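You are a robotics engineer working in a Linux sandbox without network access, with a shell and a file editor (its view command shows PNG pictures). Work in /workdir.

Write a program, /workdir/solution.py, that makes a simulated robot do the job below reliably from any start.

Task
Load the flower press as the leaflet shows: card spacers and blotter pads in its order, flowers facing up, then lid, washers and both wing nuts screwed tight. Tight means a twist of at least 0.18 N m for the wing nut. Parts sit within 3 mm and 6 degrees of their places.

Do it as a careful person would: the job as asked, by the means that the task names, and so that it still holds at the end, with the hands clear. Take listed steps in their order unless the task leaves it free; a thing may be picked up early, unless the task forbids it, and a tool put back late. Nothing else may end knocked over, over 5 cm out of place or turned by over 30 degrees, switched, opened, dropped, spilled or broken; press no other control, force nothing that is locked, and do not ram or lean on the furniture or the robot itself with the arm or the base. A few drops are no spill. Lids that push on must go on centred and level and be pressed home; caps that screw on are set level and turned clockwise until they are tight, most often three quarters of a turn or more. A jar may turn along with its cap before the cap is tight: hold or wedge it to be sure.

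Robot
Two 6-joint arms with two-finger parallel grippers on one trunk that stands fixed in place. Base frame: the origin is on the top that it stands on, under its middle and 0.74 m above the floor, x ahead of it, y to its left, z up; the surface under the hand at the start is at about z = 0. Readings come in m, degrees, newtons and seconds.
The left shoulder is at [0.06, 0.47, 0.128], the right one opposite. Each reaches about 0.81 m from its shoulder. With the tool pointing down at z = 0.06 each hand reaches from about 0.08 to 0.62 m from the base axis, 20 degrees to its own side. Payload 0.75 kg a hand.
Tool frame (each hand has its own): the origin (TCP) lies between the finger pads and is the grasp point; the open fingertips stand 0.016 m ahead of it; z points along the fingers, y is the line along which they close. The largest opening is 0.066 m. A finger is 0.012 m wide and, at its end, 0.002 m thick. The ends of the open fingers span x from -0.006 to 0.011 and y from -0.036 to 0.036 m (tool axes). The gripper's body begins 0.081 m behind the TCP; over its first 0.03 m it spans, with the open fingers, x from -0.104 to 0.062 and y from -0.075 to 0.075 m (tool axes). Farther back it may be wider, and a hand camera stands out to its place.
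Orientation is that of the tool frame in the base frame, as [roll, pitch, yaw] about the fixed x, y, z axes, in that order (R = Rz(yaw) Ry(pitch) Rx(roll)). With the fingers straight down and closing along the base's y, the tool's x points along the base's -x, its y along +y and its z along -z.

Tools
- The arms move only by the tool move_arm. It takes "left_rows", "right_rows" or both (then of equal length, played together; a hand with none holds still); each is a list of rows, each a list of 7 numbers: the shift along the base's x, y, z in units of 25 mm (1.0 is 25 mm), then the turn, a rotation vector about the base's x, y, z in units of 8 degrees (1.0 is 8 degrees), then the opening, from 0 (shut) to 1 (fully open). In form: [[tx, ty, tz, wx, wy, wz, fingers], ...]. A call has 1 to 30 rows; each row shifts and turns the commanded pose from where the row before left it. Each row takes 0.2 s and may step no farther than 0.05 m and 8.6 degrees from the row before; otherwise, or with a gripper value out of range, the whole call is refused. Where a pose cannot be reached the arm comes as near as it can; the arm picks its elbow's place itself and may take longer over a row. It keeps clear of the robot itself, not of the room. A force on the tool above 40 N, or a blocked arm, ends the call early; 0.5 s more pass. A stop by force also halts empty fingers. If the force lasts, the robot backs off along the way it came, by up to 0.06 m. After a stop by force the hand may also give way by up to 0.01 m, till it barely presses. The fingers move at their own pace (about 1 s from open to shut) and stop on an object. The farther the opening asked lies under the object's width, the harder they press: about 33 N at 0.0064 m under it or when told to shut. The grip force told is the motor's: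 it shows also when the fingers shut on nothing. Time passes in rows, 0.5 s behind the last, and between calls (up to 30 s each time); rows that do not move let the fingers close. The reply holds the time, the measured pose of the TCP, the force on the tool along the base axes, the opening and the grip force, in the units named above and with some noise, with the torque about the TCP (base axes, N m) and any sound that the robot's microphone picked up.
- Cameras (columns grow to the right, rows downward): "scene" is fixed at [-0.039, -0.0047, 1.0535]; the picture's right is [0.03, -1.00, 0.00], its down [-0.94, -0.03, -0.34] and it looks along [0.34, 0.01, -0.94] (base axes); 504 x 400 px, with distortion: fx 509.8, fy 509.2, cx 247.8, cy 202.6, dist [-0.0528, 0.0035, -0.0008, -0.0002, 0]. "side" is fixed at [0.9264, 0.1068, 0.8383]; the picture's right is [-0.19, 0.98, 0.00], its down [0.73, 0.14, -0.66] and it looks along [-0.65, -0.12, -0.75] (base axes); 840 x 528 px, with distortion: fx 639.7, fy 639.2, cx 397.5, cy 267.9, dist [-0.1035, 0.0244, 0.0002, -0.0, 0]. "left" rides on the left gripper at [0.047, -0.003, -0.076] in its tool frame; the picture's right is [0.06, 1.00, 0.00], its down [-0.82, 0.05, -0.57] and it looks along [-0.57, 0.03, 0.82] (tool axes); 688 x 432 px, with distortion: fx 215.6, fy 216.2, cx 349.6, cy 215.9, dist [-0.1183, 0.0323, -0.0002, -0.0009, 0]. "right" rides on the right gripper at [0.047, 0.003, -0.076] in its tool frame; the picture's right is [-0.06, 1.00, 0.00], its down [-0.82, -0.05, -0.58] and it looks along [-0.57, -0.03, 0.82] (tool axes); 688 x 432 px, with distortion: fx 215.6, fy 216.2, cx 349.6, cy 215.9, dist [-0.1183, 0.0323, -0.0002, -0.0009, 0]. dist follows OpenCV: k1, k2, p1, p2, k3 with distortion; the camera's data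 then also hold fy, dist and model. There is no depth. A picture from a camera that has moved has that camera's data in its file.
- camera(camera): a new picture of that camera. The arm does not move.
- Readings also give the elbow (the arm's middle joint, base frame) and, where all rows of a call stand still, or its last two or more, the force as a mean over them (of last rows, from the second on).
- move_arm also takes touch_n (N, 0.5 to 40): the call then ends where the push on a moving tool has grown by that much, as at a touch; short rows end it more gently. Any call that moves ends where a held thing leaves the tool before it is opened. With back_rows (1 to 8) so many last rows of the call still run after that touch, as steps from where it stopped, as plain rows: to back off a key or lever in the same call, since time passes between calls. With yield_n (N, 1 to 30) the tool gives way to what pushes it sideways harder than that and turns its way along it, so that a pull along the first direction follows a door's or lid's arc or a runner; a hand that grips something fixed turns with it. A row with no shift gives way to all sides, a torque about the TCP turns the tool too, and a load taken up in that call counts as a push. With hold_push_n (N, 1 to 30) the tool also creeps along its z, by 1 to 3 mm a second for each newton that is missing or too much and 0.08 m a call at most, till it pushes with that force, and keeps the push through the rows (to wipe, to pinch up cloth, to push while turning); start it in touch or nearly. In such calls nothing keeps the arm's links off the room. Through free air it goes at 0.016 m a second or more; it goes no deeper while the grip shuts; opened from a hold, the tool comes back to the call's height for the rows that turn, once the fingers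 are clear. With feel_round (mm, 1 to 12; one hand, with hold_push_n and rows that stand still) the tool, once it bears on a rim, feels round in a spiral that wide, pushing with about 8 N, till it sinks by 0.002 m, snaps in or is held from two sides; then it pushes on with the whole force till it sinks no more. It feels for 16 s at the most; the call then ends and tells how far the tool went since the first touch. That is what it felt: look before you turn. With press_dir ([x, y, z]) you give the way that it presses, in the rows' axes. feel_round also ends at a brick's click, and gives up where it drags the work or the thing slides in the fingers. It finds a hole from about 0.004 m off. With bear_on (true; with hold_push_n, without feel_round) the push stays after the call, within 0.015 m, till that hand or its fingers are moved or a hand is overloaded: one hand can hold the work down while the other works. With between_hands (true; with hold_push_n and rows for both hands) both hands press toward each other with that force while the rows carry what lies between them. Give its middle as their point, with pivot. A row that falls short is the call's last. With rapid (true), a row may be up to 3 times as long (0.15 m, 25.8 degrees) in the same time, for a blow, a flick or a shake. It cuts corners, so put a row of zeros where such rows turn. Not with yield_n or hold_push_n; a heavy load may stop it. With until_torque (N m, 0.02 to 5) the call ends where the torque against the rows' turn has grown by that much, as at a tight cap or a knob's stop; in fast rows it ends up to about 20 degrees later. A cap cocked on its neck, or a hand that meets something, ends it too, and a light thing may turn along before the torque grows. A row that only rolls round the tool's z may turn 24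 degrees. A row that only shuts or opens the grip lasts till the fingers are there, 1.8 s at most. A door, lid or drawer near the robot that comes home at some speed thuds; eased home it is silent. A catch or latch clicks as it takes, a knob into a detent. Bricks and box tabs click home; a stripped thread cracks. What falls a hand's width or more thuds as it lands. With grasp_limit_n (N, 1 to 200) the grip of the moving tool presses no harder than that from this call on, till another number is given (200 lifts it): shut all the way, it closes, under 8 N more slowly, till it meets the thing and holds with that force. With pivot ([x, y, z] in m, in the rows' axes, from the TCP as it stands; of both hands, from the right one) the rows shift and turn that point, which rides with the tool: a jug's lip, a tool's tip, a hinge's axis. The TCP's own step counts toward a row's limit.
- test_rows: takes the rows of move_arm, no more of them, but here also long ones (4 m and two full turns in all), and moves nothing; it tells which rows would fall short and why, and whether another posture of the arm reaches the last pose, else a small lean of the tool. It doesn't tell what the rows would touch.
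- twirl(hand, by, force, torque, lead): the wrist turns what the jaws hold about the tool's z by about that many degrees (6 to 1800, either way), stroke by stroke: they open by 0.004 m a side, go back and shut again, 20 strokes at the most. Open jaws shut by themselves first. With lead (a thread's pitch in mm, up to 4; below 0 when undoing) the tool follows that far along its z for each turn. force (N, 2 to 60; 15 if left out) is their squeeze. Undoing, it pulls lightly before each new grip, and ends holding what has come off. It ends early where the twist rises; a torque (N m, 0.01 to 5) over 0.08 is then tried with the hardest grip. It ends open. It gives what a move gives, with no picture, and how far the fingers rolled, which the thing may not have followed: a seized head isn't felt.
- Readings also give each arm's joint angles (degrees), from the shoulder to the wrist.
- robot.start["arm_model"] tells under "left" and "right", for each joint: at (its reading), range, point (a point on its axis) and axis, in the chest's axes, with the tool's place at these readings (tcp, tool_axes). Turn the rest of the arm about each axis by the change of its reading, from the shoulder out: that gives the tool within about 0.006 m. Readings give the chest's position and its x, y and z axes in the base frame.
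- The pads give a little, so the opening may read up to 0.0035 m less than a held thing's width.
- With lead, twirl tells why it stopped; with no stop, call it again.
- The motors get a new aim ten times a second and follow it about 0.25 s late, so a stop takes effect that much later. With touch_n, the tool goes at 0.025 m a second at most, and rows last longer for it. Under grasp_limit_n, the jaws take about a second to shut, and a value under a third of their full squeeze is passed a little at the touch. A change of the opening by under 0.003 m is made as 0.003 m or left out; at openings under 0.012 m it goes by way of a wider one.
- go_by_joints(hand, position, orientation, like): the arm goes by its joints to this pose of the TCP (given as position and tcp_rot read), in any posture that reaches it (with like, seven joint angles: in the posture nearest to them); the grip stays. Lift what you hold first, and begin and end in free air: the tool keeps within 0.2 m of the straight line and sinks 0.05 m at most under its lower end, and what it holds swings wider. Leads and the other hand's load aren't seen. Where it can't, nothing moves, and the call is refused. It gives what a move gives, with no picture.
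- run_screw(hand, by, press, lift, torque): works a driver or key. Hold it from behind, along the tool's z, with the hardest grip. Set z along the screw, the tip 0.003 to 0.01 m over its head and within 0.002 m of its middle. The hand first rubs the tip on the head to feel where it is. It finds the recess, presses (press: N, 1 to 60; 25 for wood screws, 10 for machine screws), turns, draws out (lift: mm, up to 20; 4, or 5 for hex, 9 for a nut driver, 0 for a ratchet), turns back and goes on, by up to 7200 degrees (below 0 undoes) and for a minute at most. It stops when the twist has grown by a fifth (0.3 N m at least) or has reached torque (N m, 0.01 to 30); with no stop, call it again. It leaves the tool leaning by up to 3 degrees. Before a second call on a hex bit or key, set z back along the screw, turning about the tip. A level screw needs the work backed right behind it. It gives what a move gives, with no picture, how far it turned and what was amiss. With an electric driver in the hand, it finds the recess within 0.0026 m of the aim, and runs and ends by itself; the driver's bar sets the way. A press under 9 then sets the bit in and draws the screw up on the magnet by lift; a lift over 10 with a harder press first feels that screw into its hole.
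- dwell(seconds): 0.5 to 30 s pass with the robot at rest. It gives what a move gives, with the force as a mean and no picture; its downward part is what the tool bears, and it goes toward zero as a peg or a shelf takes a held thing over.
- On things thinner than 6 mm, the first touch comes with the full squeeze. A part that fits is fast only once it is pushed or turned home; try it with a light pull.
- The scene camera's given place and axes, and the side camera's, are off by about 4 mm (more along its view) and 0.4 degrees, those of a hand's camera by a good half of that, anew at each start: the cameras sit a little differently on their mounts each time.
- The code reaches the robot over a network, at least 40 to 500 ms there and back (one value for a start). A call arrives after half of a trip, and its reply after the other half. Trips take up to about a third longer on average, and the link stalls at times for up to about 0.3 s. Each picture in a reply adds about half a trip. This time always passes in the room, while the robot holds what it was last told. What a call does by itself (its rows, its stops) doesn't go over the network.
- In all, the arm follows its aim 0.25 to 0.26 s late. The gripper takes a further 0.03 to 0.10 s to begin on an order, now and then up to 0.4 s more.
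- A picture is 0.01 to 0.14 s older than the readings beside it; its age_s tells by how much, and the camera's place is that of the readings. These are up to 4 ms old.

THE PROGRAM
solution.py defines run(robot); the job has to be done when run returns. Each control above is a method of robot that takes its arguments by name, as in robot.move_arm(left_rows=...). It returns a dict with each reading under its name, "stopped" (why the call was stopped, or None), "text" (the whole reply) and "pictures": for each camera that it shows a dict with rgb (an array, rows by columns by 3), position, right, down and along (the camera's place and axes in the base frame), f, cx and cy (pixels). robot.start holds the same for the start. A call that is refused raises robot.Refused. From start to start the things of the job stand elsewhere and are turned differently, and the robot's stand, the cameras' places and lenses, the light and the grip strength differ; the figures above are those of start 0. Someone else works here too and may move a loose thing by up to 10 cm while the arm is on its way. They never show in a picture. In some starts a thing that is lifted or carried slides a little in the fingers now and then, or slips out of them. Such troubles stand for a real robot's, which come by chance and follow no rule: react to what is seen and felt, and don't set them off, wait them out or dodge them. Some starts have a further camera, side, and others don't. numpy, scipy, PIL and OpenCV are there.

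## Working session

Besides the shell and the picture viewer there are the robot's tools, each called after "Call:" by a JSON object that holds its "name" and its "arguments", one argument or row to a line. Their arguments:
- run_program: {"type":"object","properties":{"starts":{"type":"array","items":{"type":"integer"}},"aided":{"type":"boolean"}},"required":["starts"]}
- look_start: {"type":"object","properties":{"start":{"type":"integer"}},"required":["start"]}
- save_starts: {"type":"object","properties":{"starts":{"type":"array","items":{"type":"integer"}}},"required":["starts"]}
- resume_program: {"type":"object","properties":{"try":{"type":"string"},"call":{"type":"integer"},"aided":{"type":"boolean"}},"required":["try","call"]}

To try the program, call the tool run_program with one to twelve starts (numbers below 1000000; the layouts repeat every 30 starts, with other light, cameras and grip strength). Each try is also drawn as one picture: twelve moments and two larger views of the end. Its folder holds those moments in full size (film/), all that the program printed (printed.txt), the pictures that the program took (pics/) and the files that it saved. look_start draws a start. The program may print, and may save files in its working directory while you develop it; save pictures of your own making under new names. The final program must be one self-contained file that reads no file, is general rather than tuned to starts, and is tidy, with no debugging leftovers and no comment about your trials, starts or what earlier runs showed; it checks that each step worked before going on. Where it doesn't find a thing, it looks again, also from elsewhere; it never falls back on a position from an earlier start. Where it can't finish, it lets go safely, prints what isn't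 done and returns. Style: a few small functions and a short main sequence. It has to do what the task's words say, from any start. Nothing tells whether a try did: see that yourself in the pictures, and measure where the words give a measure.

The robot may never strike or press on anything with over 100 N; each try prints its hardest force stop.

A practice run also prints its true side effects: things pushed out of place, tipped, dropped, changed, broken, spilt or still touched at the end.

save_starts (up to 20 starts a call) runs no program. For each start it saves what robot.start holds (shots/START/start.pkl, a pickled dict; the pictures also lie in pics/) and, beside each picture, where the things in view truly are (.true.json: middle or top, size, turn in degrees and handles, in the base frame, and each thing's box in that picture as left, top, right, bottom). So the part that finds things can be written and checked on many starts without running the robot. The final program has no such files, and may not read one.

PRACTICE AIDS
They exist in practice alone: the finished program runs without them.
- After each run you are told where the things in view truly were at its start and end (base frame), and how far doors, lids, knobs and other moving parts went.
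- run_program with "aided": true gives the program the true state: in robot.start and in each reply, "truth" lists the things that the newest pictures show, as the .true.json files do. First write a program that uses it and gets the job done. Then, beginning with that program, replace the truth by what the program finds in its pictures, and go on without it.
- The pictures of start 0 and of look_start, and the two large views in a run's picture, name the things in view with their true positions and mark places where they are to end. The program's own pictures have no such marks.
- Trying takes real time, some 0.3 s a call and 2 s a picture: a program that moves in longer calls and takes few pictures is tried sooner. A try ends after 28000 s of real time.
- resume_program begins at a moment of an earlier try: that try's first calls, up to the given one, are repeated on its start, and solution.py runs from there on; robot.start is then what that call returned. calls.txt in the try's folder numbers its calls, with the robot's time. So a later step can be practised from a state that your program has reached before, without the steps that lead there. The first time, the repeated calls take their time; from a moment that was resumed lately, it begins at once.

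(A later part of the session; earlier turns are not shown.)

```bash
cd /workdir; wc -l src/*.py dev/*.py; cat src/a_base.py src/b_arm.py
```

```text
  135 src/a_base.py
  227 src/b_arm.py
  308 src/c_see.py
  199 src/d_world.py
  171 src/e_plates.py
   50 src/e_room.py
  133 src/f_nutsee.py
   62 src/g_washers.py
  215 src/h_nuts.py
   89 dev/common.py
   19 dev/t1.py
   29 dev/t2.py
   20 dev/t3.py
   11 dev/t4.py
   17 dev/t5.py
   49 dev/t6.py
   42 dev/t7.py
 1776 total
"""Load the flower press: spacers and pads in the leaflet's order, lid, washers, wing nuts.

The hand cameras find the parts and, in the same filter, calibrate the arms. Every part is
measured again in the fingers before it is set on the studs.
"""
import cv2
import numpy as np
from scipy.linalg import block_diag
from scipy.ndimage import binary_fill_holes
from scipy.optimize import least_squares
from scipy.spatial.transform import Rotation

# Sizes of the kit (m).
BOARD_SIZE, BOARD_TOP, BOARD_AHEAD, RAILS_AT = (0.31, 0.84), 0.012, 0.05, (0.246, 0.334)
PLATE_SIZE, HOLE_AT, HOLE_RADIUS = (0.048, 0.17), 0.07, 0.004
RACK_TOP, BASE_TOP, STUD_TOP = 0.020, 0.026, 0.085
WASHER_RADIUS, WASHER_BORE = 0.011, 0.0033
HUB = [(0.0074, 0.0), (0.0056, 0.0087)]
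WING = np.array([(5.6, 1.4), (12, 4), (16.7, 10.4), (16.8, 15.3), (14, 18.2), (11.3, 18), (8.8, 15.5),
                 (4.5, 7.6)]) / 1000
WING_HALF, NUT_SPAN = 0.0012, 0.0335
NUT_MIDDLE, NUT_GRIP = np.array([0, 0, 0.009]), np.array([0, 0, 0.0128])
NUT_RESTS = [(115, 0), (98, 15), (98, -15), (80, 35), (80, -35), (0, 0)]
STOCK = {"base": 1, "lid": 1, "pink": 1, "blue": 1, "yellow": 1, "green": 1, "washer": 2, "card": 5}
THICKNESS = {"card": 0.004, "washer": 0.004, "lid": 0.010, "base": 0.014, "pad": 0.0038}

# Colours relative to the board's: log(red/green), log(blue/green), log(green).
PALETTE = {
    "card": (0.45, -0.52, -0.03), "pink": (0.44, 0.11, 0.32), "blue": (-0.25, 0.17, 0.47),
    "yellow": (0.13, -0.85, 0.68), "green": (-0.20, -0.40, 0.57), "wood": (0.24, -0.44, 0.50),
    "table": (0.12, -0.22, 0.49), "board": (0.0, 0.0, 0.0), "white": (0.10, -0.12, 0.70),
}

# The gripper (m) and the joints (rad).
FULL_OPENING, FINGERTIP, PAD_MIDDLE = 0.066, 0.016, 0.003
FRICTION = np.radians([0.20, 0.65, 0.30, 0.10, 0.10, 0.20])
SAG = np.radians([0.0, -0.11, -0.095, 0.0, 0.0, 0.0])
JOINT_ROOM = np.radians([(-62, 75.5), (-100, 67), (20, 158), (-172, 172), (15, 123), (-170, 170)])
SQUEEZE, TRAVEL = 200, 0.125
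X, Y, Z = np.eye(3)

ORDER = ["card", "pink", "card", "blue", "card", "yellow", "card", "green", "card", "lid"]
# Where a hand looks from: ahead of the press, beside it on its own side, height, yaw, tilt.
LOOKOUTS = [(0.06, 0.06, 0.17, 90, 22), (0.12, 0.27, 0.15, 90, 20), (-0.03, 0.27, 0.15, 90, 10),
            (0.0, 0.24, 0.17, -50, 10), (-0.02, 0.20, 0.19, 0, 15), (-0.05, 0.05, 0.16, 20, 5)]
NUT_LOOKOUTS = [(-0.04, 0.07, 0.16, 20, 5), (-0.02, 0.24, 0.17, -20, 12), (0.06, 0.10, 0.17, 90, 15),
                (0.08, 0.30, 0.15, 90, 15), (-0.12, 0.20, 0.17, 90, 10)]


class Failed(Exception):
    """A step that could not be done."""


# ---------------------------------------------------------------- poses

def pose(position=(0, 0, 0), rotation=np.eye(3)):
    T = np.eye(4)
    T[:3, :3], T[:3, 3] = rotation, position
    return T


def inverse(T):
    return pose(-T[:3, :3].T @ T[:3, 3], T[:3, :3].T)


def carry(T, points):
    return np.asarray(points) @ T[:3, :3].T + T[:3, 3]


def twist(x):
    """The pose for a shift and a rotation vector."""
    return pose(x[:3], cv2.Rodrigues(np.array(x[3:], float))[0])


def untwist(T):
    return np.r_[T[:3, 3], Rotation.from_matrix(T[:3, :3]).as_rotvec()]


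def gap(goal, T):
    """Shift and rotation vector that lead from T to goal, in the base's axes."""
    return np.r_[goal[:3, 3] - T[:3, 3], Rotation.from_matrix(goal[:3, :3] @ T[:3, :3].T).as_rotvec()]


def adjoint(T):
    """Turns a small twist in the frame T into one in the frame that T is given in."""
    R, p = T[:3, :3], T[:3, 3]
    return np.block([[R, np.cross(p, R.T).T], [np.zeros((3, 3)), R]])


def turn(axis, degrees):
    return twist(np.r_[0, 0, 0, np.radians(degrees) * np.asarray(axis, float)])


def shifted(T, shift):
    return pose(shift) @ T


def at_height(T, height):
    return shifted(T, (height - T[2, 3]) * Z)


def downward(position, yaw=0.0, tilt=0.0):
    """A tool pose pointing down; a positive tilt brings the camera over the fingertips."""
    return pose(position) @ turn(Z, yaw) @ turn(Y, 180 + tilt)


def heading(vector):
    return np.degrees(np.arctan2(vector[1], vector[0]))


def slant(T):
    """The angle between a frame's z axis and the vertical."""
    return np.degrees(np.arccos(np.clip(T[2, 2], -1, 1)))


def wrap(degrees, period=360):
    return (degrees + period / 2) % period - period / 2


def unit(v):
    return v / (np.linalg.norm(v, axis=-1, keepdims=True) + 1e-12)


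def pad(depth):
    """The frame between the pads, that far behind the fingertips."""
    return pose([PAD_MIDDLE, 0, FINGERTIP - depth])


def thickness(kind):
    return THICKNESS.get(kind, THICKNESS["pad"])


def stored_height(kind):
    """The height of a part's top face where the kit holds it ready."""
    return BASE_TOP if kind == "base" else RACK_TOP + thickness(kind)

# ---------------------------------------------------------------- arms

class Arm:
    """One arm: its kinematics, their calibration, and moves that allow for joint friction."""

    MOVING = [0, 1, 3, 4, 5, 6]
    # Joint zeros, flex under gravity, camera mount, foot of the arm, link lengths.
    SIGMA = np.r_[[0.045] * 6, [0.001] * 2, [0.003] * 3, [0.004] * 3, [0.0015] * 3, [0.004] * 3,
                  [0.0006] * 2]

    def __init__(self, robot, name):
        start = robot.start
        model = start["arm_model"][name]
        chest = pose(start["chest position"], np.array(start["chest axes"]).T)
        self.robot, self.name, self.side = robot, name, 1 if name == "left" else -1
        self.zero = np.radians(model["at"])[self.MOVING]
        self.points = carry(chest, np.array(model["point"])[self.MOVING])
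        self.axes = unit(np.array(model["axis"])[self.MOVING]) @ chest[:3, :3].T
        self.home = chest @ pose(model["tcp"], Rotation.from_matrix(np.array(model["tool_axes"]).T).as_matrix())
        self.nominal_mount = inverse(self.home) @ camera_pose(start["pictures"][name])
        self.calibration = np.zeros(len(self.SIGMA))
        self.bias, self.lead = np.zeros(6), np.zeros(6)
        self.opening, self.held, self.white = FULL_OPENING, None, None
        self.note(start)
        self.command = self.chain(self.q)[0]

    def chain(self, q, stretch=(0, 0)):
        """The tool's pose, its Jacobian and the joints' places at these angles."""
        T, axes, points = np.eye(4), [], []
        for j, (axis, point, angle) in enumerate(zip(self.axes, self.points, q - self.zero)):
            if j in (2, 4):
                T = T @ pose(unit(point - self.points[j // 2]) * stretch[j // 4])
            axes.append(T[:3, :3] @ axis)
            points.append(T[:3, :3] @ point + T[:3, 3])
            R = cv2.Rodrigues(axis * angle)[0]
            T = T @ pose(point - R @ point, R)
        T, axes, points = T @ self.home, np.array(axes), np.array(points)
        return T, np.vstack([np.cross(axes, T[:3, 3] - points).T, axes.T]), points

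    def load(self, q):
        """The torque of gravity on shoulder and elbow, for 1 kg each at elbow, wrist and hand."""
        T, J, points = self.chain(q)
        masses = np.array([points[2], points[4], carry(T, [0, 0, -0.11])])
        torque = [np.cross(masses - points[j], -9.8 * Z).sum(0) @ J[3:, j] for j in (1, 2)]
        return np.r_[0, torque, 0, 0, 0]

    def tool(self, q=None):
        """Where the tool truly is at these readings."""
        q, c = self.q if q is None else q, self.calibration
        flex = np.r_[0, c[6:8], 0, 0, 0] * self.load(q)
        return twist(c[14:20]) @ self.chain(q + c[:6] + flex, c[20:22])[0]

    def mount(self):
        return self.nominal_mount @ twist(self.calibration[8:14])

    def camera(self, q=None):
        return self.tool(q) @ self.mount()

    def camera_slopes(self, q):
        """The twist of the camera, in the base frame, for a change of each calibration value."""
        _, J, points = self.chain(q + self.calibration[:6])
        joints = np.vstack([np.cross(points, J[3:].T).T, J[3:]])
        links = np.vstack([unit(points[[2, 4]] - points[[1, 2]]).T, np.zeros((3, 2))])
        return np.hstack([joints, (joints * self.load(q))[:, 1:3], adjoint(self.camera(q)), np.eye(6), links])

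    def solve(self, goal, q=None):
        """The readings at which the tool is truly at goal, or None if it is out of reach."""
        if q is None:
            wrist = carry(goal, [0, 0, -0.2]) - self.points[0]
            q = np.radians([heading(wrist) * self.axes[0, 2], 10, 90, 0, 80, 0])
            for _ in range(12):
                T, J, _ = self.chain(q)
                error = np.r_[goal[:3, 3] - T[:3, 3], 0.3 * np.cross(T[:3, 2], goal[:3, 2])]
                J = np.vstack([J[:3], 0.3 * (J[3:] - np.outer(T[:3, 2], T[:3, 2] @ J[3:]))])
                q = q + np.clip(np.linalg.solve(J.T @ J + 1e-3 * np.eye(6), J.T @ error), -0.4, 0.4)
            if q[4] < 0:
                q[3:5] = q[3] + np.pi, -q[4]
            T, J, _ = self.chain(q)
            q[3], q[5] = wrap(q[3], 2 * np.pi), gap(goal, T)[3:] @ J[3:, 5]
        for _ in range(25):
            error = gap(goal, self.tool(q))
            if np.abs(error).max() < 2e-5:
                return q if np.all((JOINT_ROOM[:, 0] < q) & (q < JOINT_ROOM[:, 1])) else None
            J = self.chain(q)[1]
            q = q + np.clip(np.linalg.solve(J.T @ J + 1e-6 * np.eye(6), J.T @ error), -0.3, 0.3)
        return None

    def note(self, reply):
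        """Take over the readings of a reply."""
        name = self.name
        q = np.radians(reply[name + "_joint angles"])[self.MOVING]
        read = pose(reply[name + "_position"],
                    Rotation.from_euler("xyz", reply[name + "_tcp_rot"], degrees=True).as_matrix())
        T, J, _ = self.chain(q)
        weight = 1 / np.r_[[1e-4] * 3, [8e-4] * 3] ** 2
        self.q = q + np.linalg.solve(J.T @ (J * weight[:, None]) + np.eye(6) / 8e-4 ** 2,
                                     J.T @ (weight * gap(read, T)))
        self.width, self.squeeze = reply[name + "_width"], reply[name + "_gripper_force"]
        self.force, self.torque = np.array(reply[name + "_force"]), np.array(reply[name + "_torque"])

    def rows(self, commands):
        """The rows of move_arm that lead through these commanded poses."""
        rows = []
        for last, T in zip([self.command, *commands], commands):
            step = gap(T, last)
            only_roll = np.linalg.norm(step[3:]) - abs(step[3:] @ last[:3, 2]) < 1e-9
            count = int(max(np.linalg.norm(step[:3]) / 0.048,
                            np.degrees(np.linalg.norm(step[3:])) / (23 if only_roll else 8.4))) + 1
            row = np.r_[step[:3] / 0.025, np.degrees(step[3:]) / 8] / count
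            rows += [row.tolist() + [float(np.clip(self.opening / FULL_OPENING, 0, 1))]] * count
        return rows

    def send(self, commands, **options):
        """Play commanded poses; the reason for a stop, or None."""
        rows = self.rows(commands)
        for first in range(0, len(rows), 30):
            reply = self.robot.move_arm(**{self.name + "_rows": rows[first:first + 30]}, **options)
            self.note(reply)
            if "out of reach" in reply["text"]:
                self.resync()
                raise Failed(f"the {self.name} arm has no room to move there")
            if reply["stopped"]:
                self.command = self.chain(self.q + SAG * self.load(self.q) + self.bias)[0]
                return reply["stopped"]
        self.command = commands[-1]
        return None

    def reaches(self, *goals):
        """Whether the tool can go through goals; where the elbow is folded, the robot is asked."""
        stops = [self.solve(T) for T in goals]
        if any(q is None for q in stops):
            return False
        if max(q[2] for q in stops) < np.radians(145):
            return True
        stops = [self.q] + [q + np.radians([0, 0, 1.5, 0, 0, 0]) for q in stops]
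        path = [self.chain(q)[0] for a, b in zip(stops, stops[1:]) for q in np.linspace(a, b, 30 // len(goals))[1:]]
        steps = [gap(T, last) for last, T in zip([self.command, *path], path)]
        rows = [np.r_[step[:3] / 0.025, np.degrees(step[3:]) / 8, 0.7].tolist() for step in steps]
        return "short" not in self.robot.test_rows(**{self.name + "_rows": rows})["text"]

    def follow(self, path, rest=1, learn=0.0, **options):
        """Lead the joints along path, each ahead of its aim by its friction."""
        commands, last = [], self.q
        for i, q in enumerate(path):
            ahead = path[min(i + 1, len(path) - 1)]
            self.lead = np.clip(self.lead + (ahead - last) / np.radians(0.07), -1, 1)
            aim = q + SAG * self.load(q) + self.bias + FRICTION * self.lead
            commands.append(self.chain(aim)[0])
            last = q
        stopped = self.send(commands + commands[-1:] * rest, **options)
        if not stopped:
            self.bias = self.bias + learn * np.clip(path[-1] - self.q, -0.03, 0.03)
        return stopped

    def route(self, goals, speed):
        """Joint angles, one set a row, on straight lines through goals, easing in at the last."""
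        path, q, T = [], self.q, self.tool()
        for goal in goals:
            near = np.linalg.norm(gap(goal, T)[3:]) < 0.5
            end = self.solve(goal, q) if near else None
            end = self.solve(goal) if end is None else end
            if end is None:
                raise Failed(f"the {self.name} hand cannot reach {goal[:3, 3].round(3)}")
            shift = goal[:3, 3] - T[:3, 3]
            rows = max(np.linalg.norm(shift) / (0.2 * speed), np.abs(end - q).max() / np.radians(7.5))
            parts = np.linspace(0, 1, int(rows) + 2)[1:]
            if goal is goals[-1] and rows > 1:
                parts = np.sin(np.linspace(0, np.pi / 2, int(1.35 * rows) + 2)[1:])
            for part in parts:
                between = q + part * (end - q)
                straight = self.solve(pose(T[:3, 3] + part * shift, self.tool(between)[:3, :3]), between)
                path.append(between if straight is None else straight)
            q, T = end, goal
        return path

    def go(self, *goals, speed=0.17, opening=None, rest=1, learn=0.7, **options):
        """Move the tool through goals."""
        if opening is not None:
            self.opening = opening
        return self.follow(self.route(goals, speed), rest, learn, **options)

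    def settle(self, goal, frame=np.eye(4), within=(0.0007, 0.001, 1.0), tries=6):
        """Correct until frame, which rides on the tool, is at goal: sideways, in height, in degrees."""
        for attempt in range(tries + 1):
            error = gap(goal, self.tool() @ frame)
            sizes = np.linalg.norm(error[:2]), abs(error[2]), np.degrees(np.linalg.norm(error[3:]))
            if np.all(np.array(sizes) < within):
                return True
            if attempt < tries:
                self.go(goal @ inverse(frame), speed=0.04, rest=1, learn=0.6)
        return False

    def peck(self, goal, rise=0.007, touching=False):
        """Come down on goal from above, the same way each time, and learn from the error."""
        top, end = self.solve(shifted(goal, rise * Z), self.q), self.solve(goal, self.q)
        if top is None or end is None:
            raise Failed(f"the {self.name} hand cannot reach {goal[:3, 3].round(3)}")
        aside = np.radians([0.5, 0, 0, 0.7, 0, 0.7])
        path = [top + k * aside for k in (0, 0, 1, 0.5, 0.15, 0)]
        stopped = self.follow(path + [top + k * (end - top) for k in (0.25, 0.5, 0.7, 0.87, 1)], rest=0)
        error = gap(goal, self.tool()) * ([1, 1, 0, 0, 0, 0] if touching else 1)
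        if not stopped:
            self.bias = self.bias + 0.65 * np.linalg.solve(self.chain(self.q)[1], error)

    def rest(self):
        """Wait till the arm stands still."""
        for _ in range(4):
            before = self.q
            self.note(self.robot.dwell(seconds=0.5))
            if np.abs(self.q - before).max() < np.radians(0.25):
                return

    def grip(self, opening, **options):
        """Open or shut the fingers where the hand stands."""
        self.opening = opening
        return self.send([self.command] * 2, **options)

    def resync(self):
        """In free air, make the commanded pose a known one."""
        T = self.chain(self.q + SAG * self.load(self.q))[0]
        angles = Rotation.from_matrix(T[:3, :3]).as_euler("xyz", degrees=True)
        like = np.insert(np.degrees(self.q), 2, 0.0)
        self.note(self.robot.go_by_joints(hand=self.name, position=T[:3, 3].tolist(),
                                          orientation=angles.tolist(), like=like.tolist()))
        self.command, self.bias = T, np.zeros(6)
```

```bash
cd /workdir; cat src/c_see.py src/d_world.py
```

```text
# ---------------------------------------------------------------- pictures

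def camera_pose(picture):
    axes = np.array([picture["right"], picture["down"], picture["along"]]).T
    return pose(picture["position"], Rotation.from_matrix(axes).as_matrix())


def disc(radius):
    return cv2.getStructuringElement(cv2.MORPH_ELLIPSE, (2 * radius + 1,) * 2)


def log_colour(rgb):
    c = np.log(np.asarray(rgb, np.float32) + 2)
    return np.stack([c[..., 0] - c[..., 1], c[..., 2] - c[..., 1], c[..., 1]], -1)


def linear_colour(colour):
    return np.exp(np.array([colour[0], 0, colour[1]]) + colour[2])


class View:
    """A picture with its lens and the camera's pose."""

    def __init__(self, picture, arm=None):
        self.image = picture["rgb"].astype(np.float32)
        self.size = np.array(self.image.shape[1::-1])
        self.focal = np.array([picture["f"], picture.get("fy", picture["f"])])
        self.middle = np.array([picture["cx"], picture["cy"]])
        self.distortion = np.array(picture.get("dist", np.zeros(5)), float)
        self.arm, self.q = arm, arm.q if arm else None
        self.pose = arm.camera(arm.q) if arm else camera_pose(picture)
        self.colour = log_colour(cv2.GaussianBlur(self.image, (0, 0), 0.8))
        self.board = self.board_colour() if arm is None or arm.white is None else arm.white
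        self.colour -= self.board
        self.fingers = self.finger_mask() if arm else np.zeros(self.image.shape[:2], np.uint8)
        self.hidden = cv2.dilate(self.fingers, disc(4))
        self.seen, self.in_hand = {}, None

    def board_colour(self):
        """The board's colour under this light: the commonest bluish grey that is not very bright."""
        c = self.colour[::3, ::3].reshape(-1, 3)
        c = c[(c[:, 2] > np.log(48)) & (c[:, 2] < np.log(165)) & (np.abs(c[:, 0] + c[:, 1]) < 0.25)]
        blue = c[:, 1] - c[:, 0]
        bins = np.arange(-0.3, 0.45, 0.02)
        counts = np.convolve(np.histogram(blue, bins)[0], [1, 2, 3, 2, 1], "same")
        peak = bins[np.flatnonzero(counts > 0.35 * counts.max())[-1]]
        return np.median(c[np.abs(blue - peak + 0.02) < 0.07], axis=0)

    def finger_mask(self):
        """The black regions that reach into the picture from its lower part."""
        bright = cv2.GaussianBlur(self.image.max(2), (0, 0), 1.2)
        limit = 0.52 * np.exp(self.board[2])
        dark = cv2.morphologyEx((bright < limit).astype(np.uint8), cv2.MORPH_OPEN, disc(2))
        dark[:int(0.33 * self.size[1])] = 0
        labels = cv2.connectedComponents(dark)[1]
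        return (np.isin(labels, labels[-1]) & (labels > 0)).astype(np.uint8)

    def lens(self, points):
        """Pixels of points given in the camera's frame."""
        u = np.clip(points[..., :2] / np.maximum(points[..., 2:], 1e-3), -5, 5)
        x, y = u[..., :1], u[..., 1:]
        r2 = x * x + y * y
        k1, k2, p1, p2, k3 = self.distortion
        skew = np.concatenate([2 * p1 * x * y + p2 * (r2 + 2 * x * x), p1 * (r2 + 2 * y * y) + 2 * p2 * x * y], -1)
        return (u * (1 + r2 * (k1 + r2 * (k2 + r2 * k3))) + skew) * self.focal + self.middle

    def pixels(self, points):
        return self.lens(carry(inverse(self.pose), points))

    def rays(self, pixels):
        K = np.array([[self.focal[0], 0, self.middle[0]], [0, self.focal[1], self.middle[1]], [0, 0, 1]])
        u = cv2.undistortPointsIter(np.array(pixels, float).reshape(-1, 1, 2), K, self.distortion,
                                    None, None, (3, 40, 1e-8)).reshape(-1, 2)
        return unit(np.c_[u, np.ones(len(u))]) @ self.pose[:3, :3].T

    @staticmethod
    def sample(layer, pixels, outside=0):
        pixels = pixels.astype(np.float32)
        return cv2.remap(layer, pixels[..., 0], pixels[..., 1], cv2.INTER_LINEAR, borderValue=outside)

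    def hide(self, points):
        """Mark what lies behind these points' hull as hidden."""
        mask = np.zeros_like(self.hidden)
        outline = cv2.convexHull(np.clip(self.pixels(points), -3000, 3000).astype(np.int32))
        self.hidden = self.hidden | cv2.dilate(cv2.fillConvexPoly(mask, outline, 1), disc(5))

    def from_above(self, height, step=0.0015):
        """The plane at this height as a map: its points, their colours, and which are in sight."""
        x, y = np.meshgrid(np.arange(0.02, 0.64, step), np.arange(-0.58, 0.58, step), indexing="ij")
        points = np.stack([x, y, np.full_like(x, height)], -1)
        pixels = self.pixels(points)
        steep = unit(self.pose[:3, 3] - points)[..., 2] > 0.5
        return points, self.sample(self.colour, pixels), steep & (self.sample(self.hidden, pixels, 1) == 0)


def classify(colour):
    """The name in PALETTE nearest to each colour."""
    names = np.array(list(PALETTE))
    distances = [(((colour - c) * [1, 1, 0.35]) ** 2).sum(-1) for c in PALETTE.values()]
    return names[np.argmin(distances, axis=0)]


class Part:
    """A flat part. Its frame lies in the middle of its top face, with y along its length."""

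    def __init__(self, kind, where, height=None, anchor=None):
        self.kind, self.pose, self.height, self.anchor = kind, where, height, anchor
        self.thickness = thickness(kind)
        self.colour = {"lid": "wood", "base": "wood", "washer": "white"}.get(kind, kind)
        if kind == "washer":
            edges = [self.circle(0, WASHER_RADIUS, 1, 36), self.circle(0, WASHER_BORE, -1, 12)]
        else:
            edges = [self.rectangle(*PLATE_SIZE)]
        if kind not in ("washer", "base"):
            edges += [self.circle(y, HOLE_RADIUS, -1, 12) for y in (-HOLE_AT, HOLE_AT)]
        self.points, self.normals = (np.concatenate(e) for e in zip(*edges))

    @staticmethod
    def rectangle(width, length):
        points, normals, spacing = [], [], 0.008
        for sign in (-1, 1):
            for y in np.arange(spacing / 2, length, spacing) - length / 2:
                points.append([sign * width / 2, y, 0])
                normals.append(sign * X)
            for x in np.linspace(-0.42, 0.42, 9) * width:
                points.append([x, sign * length / 2, 0])
                normals.append(sign * Y)
        return np.array(points), np.array(normals)

    @staticmethod
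    def circle(y, radius, outward, count):
        angles = np.arange(count) * 2 * np.pi / count
        ring = np.c_[np.cos(angles), np.sin(angles), np.zeros(count)]
        return radius * ring + y * Y, outward * ring


class Sighting:
    """A part's pose in the camera's frame, fitted to the edges near a first guess."""

    FLOOR = np.diag(np.r_[[1e-4] * 3, [1e-3] * 3] ** 2)

    def __init__(self, view, part, guess, spread, reaches=(8, 5, 3, 2)):
        self.part, self.relative, self.matched, self.in_sight = part, guess, 0.0, 0.0
        change, prior = np.zeros(7), np.r_[spread, 0.25] ** -2.0
        for reach in reaches:
            found = self.seek(view, reach)
            if found is None:
                return
            for _ in range(4):
                errors, slopes = self.errors(view, *found[:3])
                errors = errors + change[6]
                weights = found[3] / (1 + (errors / (0.2 * reach)) ** 2) / 0.35 ** 2
                H = slopes.T @ (slopes * weights[:, None]) + np.diag(prior)
                change -= np.linalg.solve(H, slopes.T @ (weights * errors) + change * prior)
                self.relative = guess @ twist(change[:6])
        H = H[:6, :6] - np.diag(prior[:6]) - np.outer(H[:6, 6], H[6, :6]) / H[6, 6]
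        self.information = np.linalg.solve(np.eye(6) + H @ self.FLOOR, H)
        self.matched = self.judge(view, errors, found[3])

    def seek(self, view, reach):
        """The edge points in sight, the pixels where they are found, the normals there, and weights."""
        part, relative = self.part, self.relative
        points, normals = carry(relative, part.points), part.normals @ relative[:3, :3].T
        pixels = view.lens(points)
        along = unit(view.lens(points + 1e-4 * np.cross(relative[:3, 2], normals)) - pixels)
        across = np.c_[along[:, 1], -along[:, 0]]
        across *= np.sign(((view.lens(points + 1e-4 * normals) - pixels) * across).sum(1))[:, None]
        steps = np.arange(-reach - 1.5, reach + 1.51, 0.5)
        lines = pixels[:, None] + steps[:, None] * across[:, None]
        steep = -unit(points) @ relative[:3, 2] > 0.4
        clear = (view.sample(view.hidden, lines, 1).max(1) == 0) & (points[:, 2] > 0.03) & steep
        self.clear, self.in_sight = clear, clear.mean()
        if clear.sum() < 10:
            return None
        profile = view.sample(view.image, lines[clear]) / linear_colour(view.board)
        foreign = np.linalg.norm(profile - linear_colour(PALETTE[part.colour]), axis=2)
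        fall = np.linalg.norm(profile[:, 1:-3] - profile[:, 3:-1], axis=2)
        steps = steps[2:-2]
        score = fall * (foreign[:, 4:] > foreign[:, :-4]) * (1 - 0.3 * (steps / reach) ** 2)
        best = np.clip(score.argmax(1), 1, len(steps) - 2)
        a, b, c = (fall[np.arange(len(best)), best + i] for i in (-1, 0, 1))
        offset = steps[best] + 0.5 * np.clip(0.5 * (a - c) / np.minimum(a - 2 * b + c, -1e-6), -1, 1)
        wall = ((view.lens(points - part.thickness * relative[:3, 2]) - pixels) * across).sum(1)[clear]
        self.sharp = wall < 0.3
        weights = (score.max(1) > 0.06) * np.where(self.sharp, 1, 0.03)
        return part.points[clear], pixels[clear] + offset[:, None] * across[clear], across[clear], weights

    def errors(self, view, points, pixels, across):
        """The edges' distances (pixels) from the model, with their slopes for a twist and for blur."""
        points = carry(self.relative, points)
        here = view.lens(points)
        slopes = np.stack([((view.lens(points + 1e-5 * e) - here) * across).sum(1) / 1e-5 for e in np.eye(3)], 1)
        slopes = np.c_[slopes, np.cross(points, slopes)] @ adjoint(self.relative)
        return ((here - pixels) * across).sum(1), np.c_[slopes, np.ones(len(points))]

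    def judge(self, view, errors, weights):
        """The least of the shares that match: of the colour, the edges along it and those across it."""
        part = self.part
        inner = carry(self.relative, part.points - 0.003 * part.normals)[self.clear]
        hues = view.sample(view.colour, view.lens(inner)[None])[0] - PALETTE[part.colour]
        shares = [np.mean(np.linalg.norm(hues * [1, 1, 0.2], axis=1) < 0.19), 3 * self.in_sight]
        matches = (np.abs(errors) < 0.8) & (weights > 0)
        for axis in (0, 1):
            these = self.sharp & (np.abs(part.normals[self.clear, axis]) > 0.7)
            shares.append(matches[these].sum() / max(these.sum(), 6))
        return min(shares)


class StudSighting(Sighting):
    """The studs' middle lines, as they stand out from what is behind them."""

    def seek(self, view, reach):
        found, steps = [], np.arange(-0.008, 0.00801, 0.00025)
        for y in (-HOLE_AT, HOLE_AT):
            axis = np.array([[0, y, z] for z in np.arange(-0.001, -self.part.thickness, -0.001)])
            points = carry(self.relative, axis)
            sideways = np.cross(self.relative[:3, 2], unit(points[0]))
            slant, sideways = np.linalg.norm(sideways), unit(sideways)
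            lines = view.lens(points[:, None] + steps[:, None] * sideways)
            strip = view.sample(view.colour, lines) * [1, 1, 0.35]
            sides = strip[:, :7].mean(1), strip[:, -7:].mean(1)
            clear = view.sample(view.hidden, lines, 1).max(1) == 0
            clear &= (np.linalg.norm(sides[0] - sides[1], axis=1) < 0.07) & (points[:, 2] > 0.03)
            clear &= (axis[:, 2] + self.part.thickness) * slant > 0.0035
            if clear.sum() < 4 or np.linalg.norm(points[0]) > 0.22:
                continue
            apart = np.linalg.norm(strip - (sides[0] + sides[1])[:, None] / 2, axis=2)[clear]
            cover = np.clip(apart / (0.8 * np.median(apart[:, np.abs(steps) < 0.003], axis=1)[:, None] + 0.02), 0, 1)
            profile = cover.mean(0)
            boxes = np.convolve(profile - 0.5, np.ones(25), "same") * (np.abs(steps) < 0.003)
            inside = np.abs(steps - steps[boxes.argmax()]) < 0.0026
            near = np.abs(steps - steps[boxes.argmax()]) < 0.0045
            if profile[inside].mean() > 0.75 and profile[~near].mean() < 0.3:
                mass = np.clip((profile - 0.25) / 0.4, 0, 1) * near
                middle = np.flatnonzero(clear)[clear.sum() // 2]
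                pixel = view.lens(points[middle] + steps @ mass / mass.sum() * sideways)
                along = unit(view.lens(points[middle] + 1e-4 * self.relative[:3, 2]) - view.lens(points[middle]))
                found.append((axis[middle], pixel, [along[1], -along[0]], 1.0))
        return [np.array(column) for column in zip(*found)] or None

    def judge(self, view, errors, weights):
        return 1.0


def wooden_kind(view, T):
    """The lid bears a print, the base none; None if too little of the plate is in sight."""
    x, y = np.meshgrid(np.arange(-0.018, 0.018, 0.0015), np.arange(-0.06, 0.06, 0.0015))
    pixels = view.pixels(carry(T, np.dstack([x, y, 0 * x])))
    visible = view.sample(view.hidden, pixels, 1) == 0
    printed = (view.sample(view.colour, pixels)[..., 0] < -0.1) & visible
    return "lid" if printed.mean() > 0.04 else "base" if visible.mean() > 0.65 else None


def plate_guesses(view, corners):
    """Poses in the camera's frame of a plate that shows these corners, given as points on their rays."""
    rays = carry(inverse(view.pose), corners)
    outline = np.array([[1, 1, 0], [-1, 1, 0], [-1, -1, 0], [1, -1, 0]]) * np.r_[PLATE_SIZE, 0] / 2
    if np.cross(corners[1] - corners[0], corners[2] - corners[1])[2] < 0:
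        rays = rays[::-1]
    if np.linalg.norm(corners[1] - corners[0]) > np.linalg.norm(corners[2] - corners[1]):
        rays = np.roll(rays, 1, 0)
    _, turns, shifts, _ = cv2.solvePnPGeneric(outline, rays[:, :2] / rays[:, 2:], np.eye(3), None,
                                              flags=cv2.SOLVEPNP_IPPE)
    return [twist(np.r_[shift.ravel(), rotation.ravel()]) for rotation, shift in zip(turns, shifts)]


def find_parts(view):
    """For each patch of a part's colour, guesses at what lies there: (kind, pose of the top face)."""
    step, patches = 0.0015, []
    points, colour, visible = view.from_above(BASE_TOP, step)
    names = classify(colour)
    names[~visible | (colour[..., 2] < -0.6)] = "board"
    for name in ("card", "pink", "blue", "yellow", "green", "wood", "white"):
        mask = names == name if name != "white" else np.isin(names, ("white", "table")) & (colour[..., 2] > 0.25)
        mask = cv2.morphologyEx(mask.astype(np.uint8), cv2.MORPH_OPEN, disc(1))
        if name != "white":
            cv2.drawContours(mask, cv2.findContours(mask, cv2.RETR_EXTERNAL, cv2.CHAIN_APPROX_SIMPLE)[0], -1, 1, -1)
        mask = cv2.morphologyEx(cv2.morphologyEx(mask, cv2.MORPH_CLOSE, disc(3)), cv2.MORPH_OPEN, disc(4))
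        for contour in cv2.findContours(mask, cv2.RETR_EXTERNAL, cv2.CHAIN_APPROX_NONE)[0]:
            box = cv2.boxPoints(cv2.minAreaRect(contour))[:, ::-1] * step + points[0, 0, :2]
            short, long = sorted([box[1] - box[0], box[2] - box[1]], key=np.linalg.norm)
            width, length = np.linalg.norm(short), np.linalg.norm(long)
            inside = cv2.drawContours(np.zeros_like(mask), [contour], -1, 1, -1)
            middle = np.r_[box.mean(0), BASE_TOP]
            if name == "white":
                around = (cv2.dilate(inside, disc(9)) > cv2.dilate(inside, disc(4))) & visible
                if 0.016 < width and length < 0.034 and np.mean(colour[around][:, 2] < 0.25) > 0.4:
                    patches.append([("washer", pose(middle))])
            elif 0.022 < width < 0.11 and 0.11 < length < 0.3:
                kinds = ["lid", "base"] if name == "wood" else [name]
                guesses = [(kind, T) for kind in kinds for T in level_guesses(view, kind, middle, short, long)]
                hull = cv2.approxPolyN(cv2.convexHull(contour), 4, ensure_convex=True).reshape(-1, 2)
                if len(hull) == 4:
                    corners = np.c_[hull[:, ::-1] * step + points[0, 0, :2], np.full(4, BASE_TOP)]
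                    guesses += [(kinds[0], view.pose @ T) for T in plate_guesses(view, corners)]
                patches.append(guesses)
    return patches


def level_guesses(view, kind, middle, short, long):
    """Poses of a plate on the rack that shares the middle or a corner with a patch."""
    spare = [(np.linalg.norm(side) - size) / 2 for side, size in zip((short, long), PLATE_SIZE)]
    shifts = [[0.0] if abs(s) < 0.004 else [-s, s] for s in spare]
    eye, top = view.pose[:3, 3], stored_height(kind)
    places = [middle + np.r_[a * unit(short) + b * unit(long), 0] for a in shifts[0] for b in shifts[1]]
    return [pose(p + (eye - p) * (top - BASE_TOP) / (eye[2] - BASE_TOP)) @ turn(Z, wrap(heading(long) - 90, 180))
            for p in places]

# ---------------------------------------------------------------- the world

def apart(part, other):
    return np.linalg.norm(part.pose[:2, 3] - other.pose[:2, 3])


def sight_patch(view, guesses):
    """The first of the guesses that the edges bear out."""
    spread = np.r_[0.006, 0.006, 0.012, 0.07, 0.1, 0.06]
    for kind, T in guesses:
        if T[0, 0] < 0:
            T = T @ turn(Z, 180)
        seen = Sighting(view, Part(kind, T, stored_height(kind)), inverse(view.pose) @ T, spread, (8, 5, 3, 2, 2))
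        if seen.matched > 0.82:
            seen.part.pose = view.pose @ seen.relative
            if kind not in ("lid", "base") or wooden_kind(view, seen.part.pose) == kind:
                return seen


class World:
    """The parts' places and the arms' calibration, adjusted together to all sightings."""

    JITTER = np.r_[[2e-4] * 3, [6e-4] * 3]
    PLAY = np.array([7e-4, 7e-4, 0.008])

    def __init__(self, robot):
        self.robot = robot
        self.arms = [Arm(robot, "left"), Arm(robot, "right")]
        self.marks = []     # each part in each place where it has been seen
        self.present = []   # those that are still there and not covered
        self.stack = []     # what has been put on the studs
        self.nuts = []      # the places of loose wing nuts
        self.fastened = []  # the sides whose stud bears a nut
        self.studs, self.shots = None, []
        self.middle = np.array([0.31, 0.0, 0.0])
        self.adjust(1)

    def of_kind(self, kind):
        return [part for part in self.present if part.kind == kind]

    def loose(self, kind):
        return [part for part in self.of_kind(kind) if part not in self.stack]

    def top(self):
        """The height of the uppermost plate on the studs."""
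        return max(part.height for part in self.stack if part.kind != "washer")

    def add(self, part):
        self.marks.append(part)
        self.present.append(part)
        self.covariance = block_diag(self.covariance, np.diag(np.r_[[0.0015] * 3, [0.01] * 3] ** 2))
        return part

    def forget(self, part):
        self.present = [other for other in self.present if other is not part]

    def columns(self, thing):
        """Where an arm's or a part's values lie among all unknowns."""
        size = len(Arm.SIGMA)
        if thing in self.arms:
            return size * self.arms.index(thing) + np.arange(size)
        return 2 * size + 6 * self.marks.index(thing) + np.arange(6)

    def slopes(self, arm, camera, moves, part):
        """How the part's pose in the camera changes with the unknowns, and with a jitter of the camera."""
        A = np.zeros((6, 2 * len(Arm.SIGMA) + 6 * len(self.marks)))
        back = -adjoint(inverse(part.pose))
        A[:, self.columns(arm)], A[:, self.columns(part)] = back @ moves, np.eye(6)
        return A, back @ adjoint(camera)

    def priors(self):
        """Normal equations for what is known beforehand: small errors, level parts, their heights."""
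        sigma = np.r_[np.tile(Arm.SIGMA, 2), np.tile([0.05] * 3 + [0.3] * 3, len(self.marks))]
        H, g = np.diag(sigma ** -2.0), np.zeros(len(sigma))
        for arm in self.arms:
            g[self.columns(arm)] = arm.calibration / Arm.SIGMA ** 2
        for part in self.marks:
            if part.height is not None:
                up, at = part.pose[2, :3], self.columns(part)
                A = np.zeros((3, 6))
                A[0, :3], A[1:, 3:] = up, np.cross(np.eye(3), up)[:2]
                scale = np.array([3e-4, 4e-3, 4e-3])
                errors = np.r_[part.pose[2, 3] - part.height, up[:2]] / scale
                A, weight = A / scale[:, None], 1 / (1 + errors @ errors / 30)
                H[np.ix_(at, at)] += weight * A.T @ A
                g[at] += weight * A.T @ errors
            if part.anchor:
                at = np.r_[self.columns(part), self.columns(part.anchor)]
                A = np.hstack([np.eye(6), -np.eye(6)])[[0, 1, 5]] / self.PLAY[:, None]
                H[np.ix_(at, at)] += A.T @ A
                g[at] += A.T @ (untwist(inverse(part.anchor.pose) @ part.pose)[[0, 1, 5]] / self.PLAY)
        return H, g

    def adjust(self, rounds=2):
        """Least squares over all pictures so far."""
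        for _ in range(rounds):
            H, g = self.priors()
            for arm, q, sightings in self.shots:
                camera, moves = arm.camera(q), arm.camera_slopes(q)
                own, cross, pull = np.diag(self.JITTER ** -2.0), np.zeros((6, len(g))), np.zeros(6)
                for seen in sightings:
                    A, B = self.slopes(arm, camera, moves, seen.part)
                    error = untwist(inverse(camera @ seen.relative) @ seen.part.pose)
                    W = seen.information / (1 + seen.misfit / 30)
                    at = np.flatnonzero(A.any(0))
                    H[np.ix_(at, at)] += A[:, at].T @ W @ A[:, at]
                    g += A.T @ (W @ error)
                    own, cross, pull = own + B.T @ W @ B, cross + B.T @ W @ A, pull + B.T @ W @ error
                    seen.last = A, B, error
                H -= cross.T @ np.linalg.solve(own, cross)
                g -= cross.T @ np.linalg.solve(own, pull)
                for seen in sightings:
                    seen.last += (own, cross, pull)
            self.covariance = np.linalg.inv(H)
            step = -self.covariance @ g
            for arm in self.arms:
                arm.calibration = arm.calibration + step[self.columns(arm)]
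            for part in self.marks:
                part.pose = part.pose @ twist(step[self.columns(part)])
            for seen in (seen for shot in self.shots for seen in shot[2]):
                A, B, error, own, cross, pull = seen.last
                error = error + A @ step - B @ np.linalg.solve(own, pull + cross @ step)
                seen.misfit, seen.last = error @ seen.information @ error, None

    def doubt(self, view, part):
        """The covariance of the part's pose in this view."""
        A, B = self.slopes(view.arm, view.pose, view.arm.camera_slopes(view.q), part)
        return A @ self.covariance @ A.T + (B * self.JITTER ** 2) @ B.T

    def surprise(self, view, seen, part):
        """How ill a sighting fits the part's known place, as a chi-square."""
        error, H = untwist(inverse(view.pose @ seen.relative) @ part.pose), seen.information
        return error @ np.linalg.solve(np.eye(6) + H @ self.doubt(view, part), H @ error)

    def take_in(self, view, sightings):
        """Add sightings to the newest shot and adjust everything."""
        for seen in sightings:
            seen.misfit = 0.0
            view.seen[seen.part] = seen
        if sightings:
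            self.shots[-1][2].extend(sightings)
            self.adjust()
            view.pose = view.arm.camera(view.q)

    def track(self, view):
        """Sight the known parts where they are expected."""
        sightings = []
        for part in self.present:
            if part not in view.seen:
                doubt = np.sqrt(np.diag(self.doubt(view, part)))
                spread = doubt + np.r_[[0.001] * 3, [0.005] * 3]
                reaches = (8, 5, 3, 2) if doubt[:2].max() > 0.001 else (4, 2, 2)
                guess = inverse(view.pose) @ part.pose
                if part.kind == "studs":
                    seen = StudSighting(view, part, guess, spread, (8,))
                else:
                    seen = Sighting(view, part, guess, spread, reaches)
                if seen.matched > 0.7 and self.surprise(view, seen, part) < 60:
                    sightings.append(seen)
        self.take_in(view, sightings)

    def discover(self, view):
        """Sight the parts wherever they lie; one of a kind goes first, for it cannot be mistaken."""
        candidates = [sight_patch(view, guesses) for guesses in find_parts(view)]
        for seen in sorted(filter(None, candidates), key=lambda s: STOCK[s.part.kind]):
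            new = seen.part
            if any(part.kind == new.kind and apart(part, new) < 0.015
                   for part in [*view.seen, *self.stack]) or (new.kind == "base" and self.stack):
                continue
            near = 0.12 if STOCK[new.kind] == 1 else 0.025
            new.pose = view.pose @ seen.relative
            known = [part for part in self.loose(new.kind) if part not in view.seen and apart(part, new) < near]
            fitting = min(known, key=lambda part: self.surprise(view, seen, part), default=None)
            if fitting and self.surprise(view, seen, fitting) < 150:
                seen.part = fitting
            else:
                self.make_room(view, new)
                self.add(new)
            self.take_in(view, [seen])

    def make_room(self, view, new):
        """Forget the part that the new one must be, if it was moved."""
        known = [part for part in self.loose(new.kind) if part not in view.seen]
        nearest = min(known, key=lambda part: apart(part, new), default=None)
        if nearest and (STOCK[new.kind] == 1 or apart(nearest, new) < 0.03):
            self.forget(nearest)

    def look(self, arm, search=False):
        """Take a picture with this arm's camera and learn from it."""
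        arm.rest()
        view = View(self.robot.camera(camera=arm.name)["pictures"][arm.name], arm)
        self.shots.append((arm, arm.q, []))
        if arm.held:
            view.in_hand = arm.held.measure(view)
        if search:
            self.discover(view)
        self.track(view)
        return view
```

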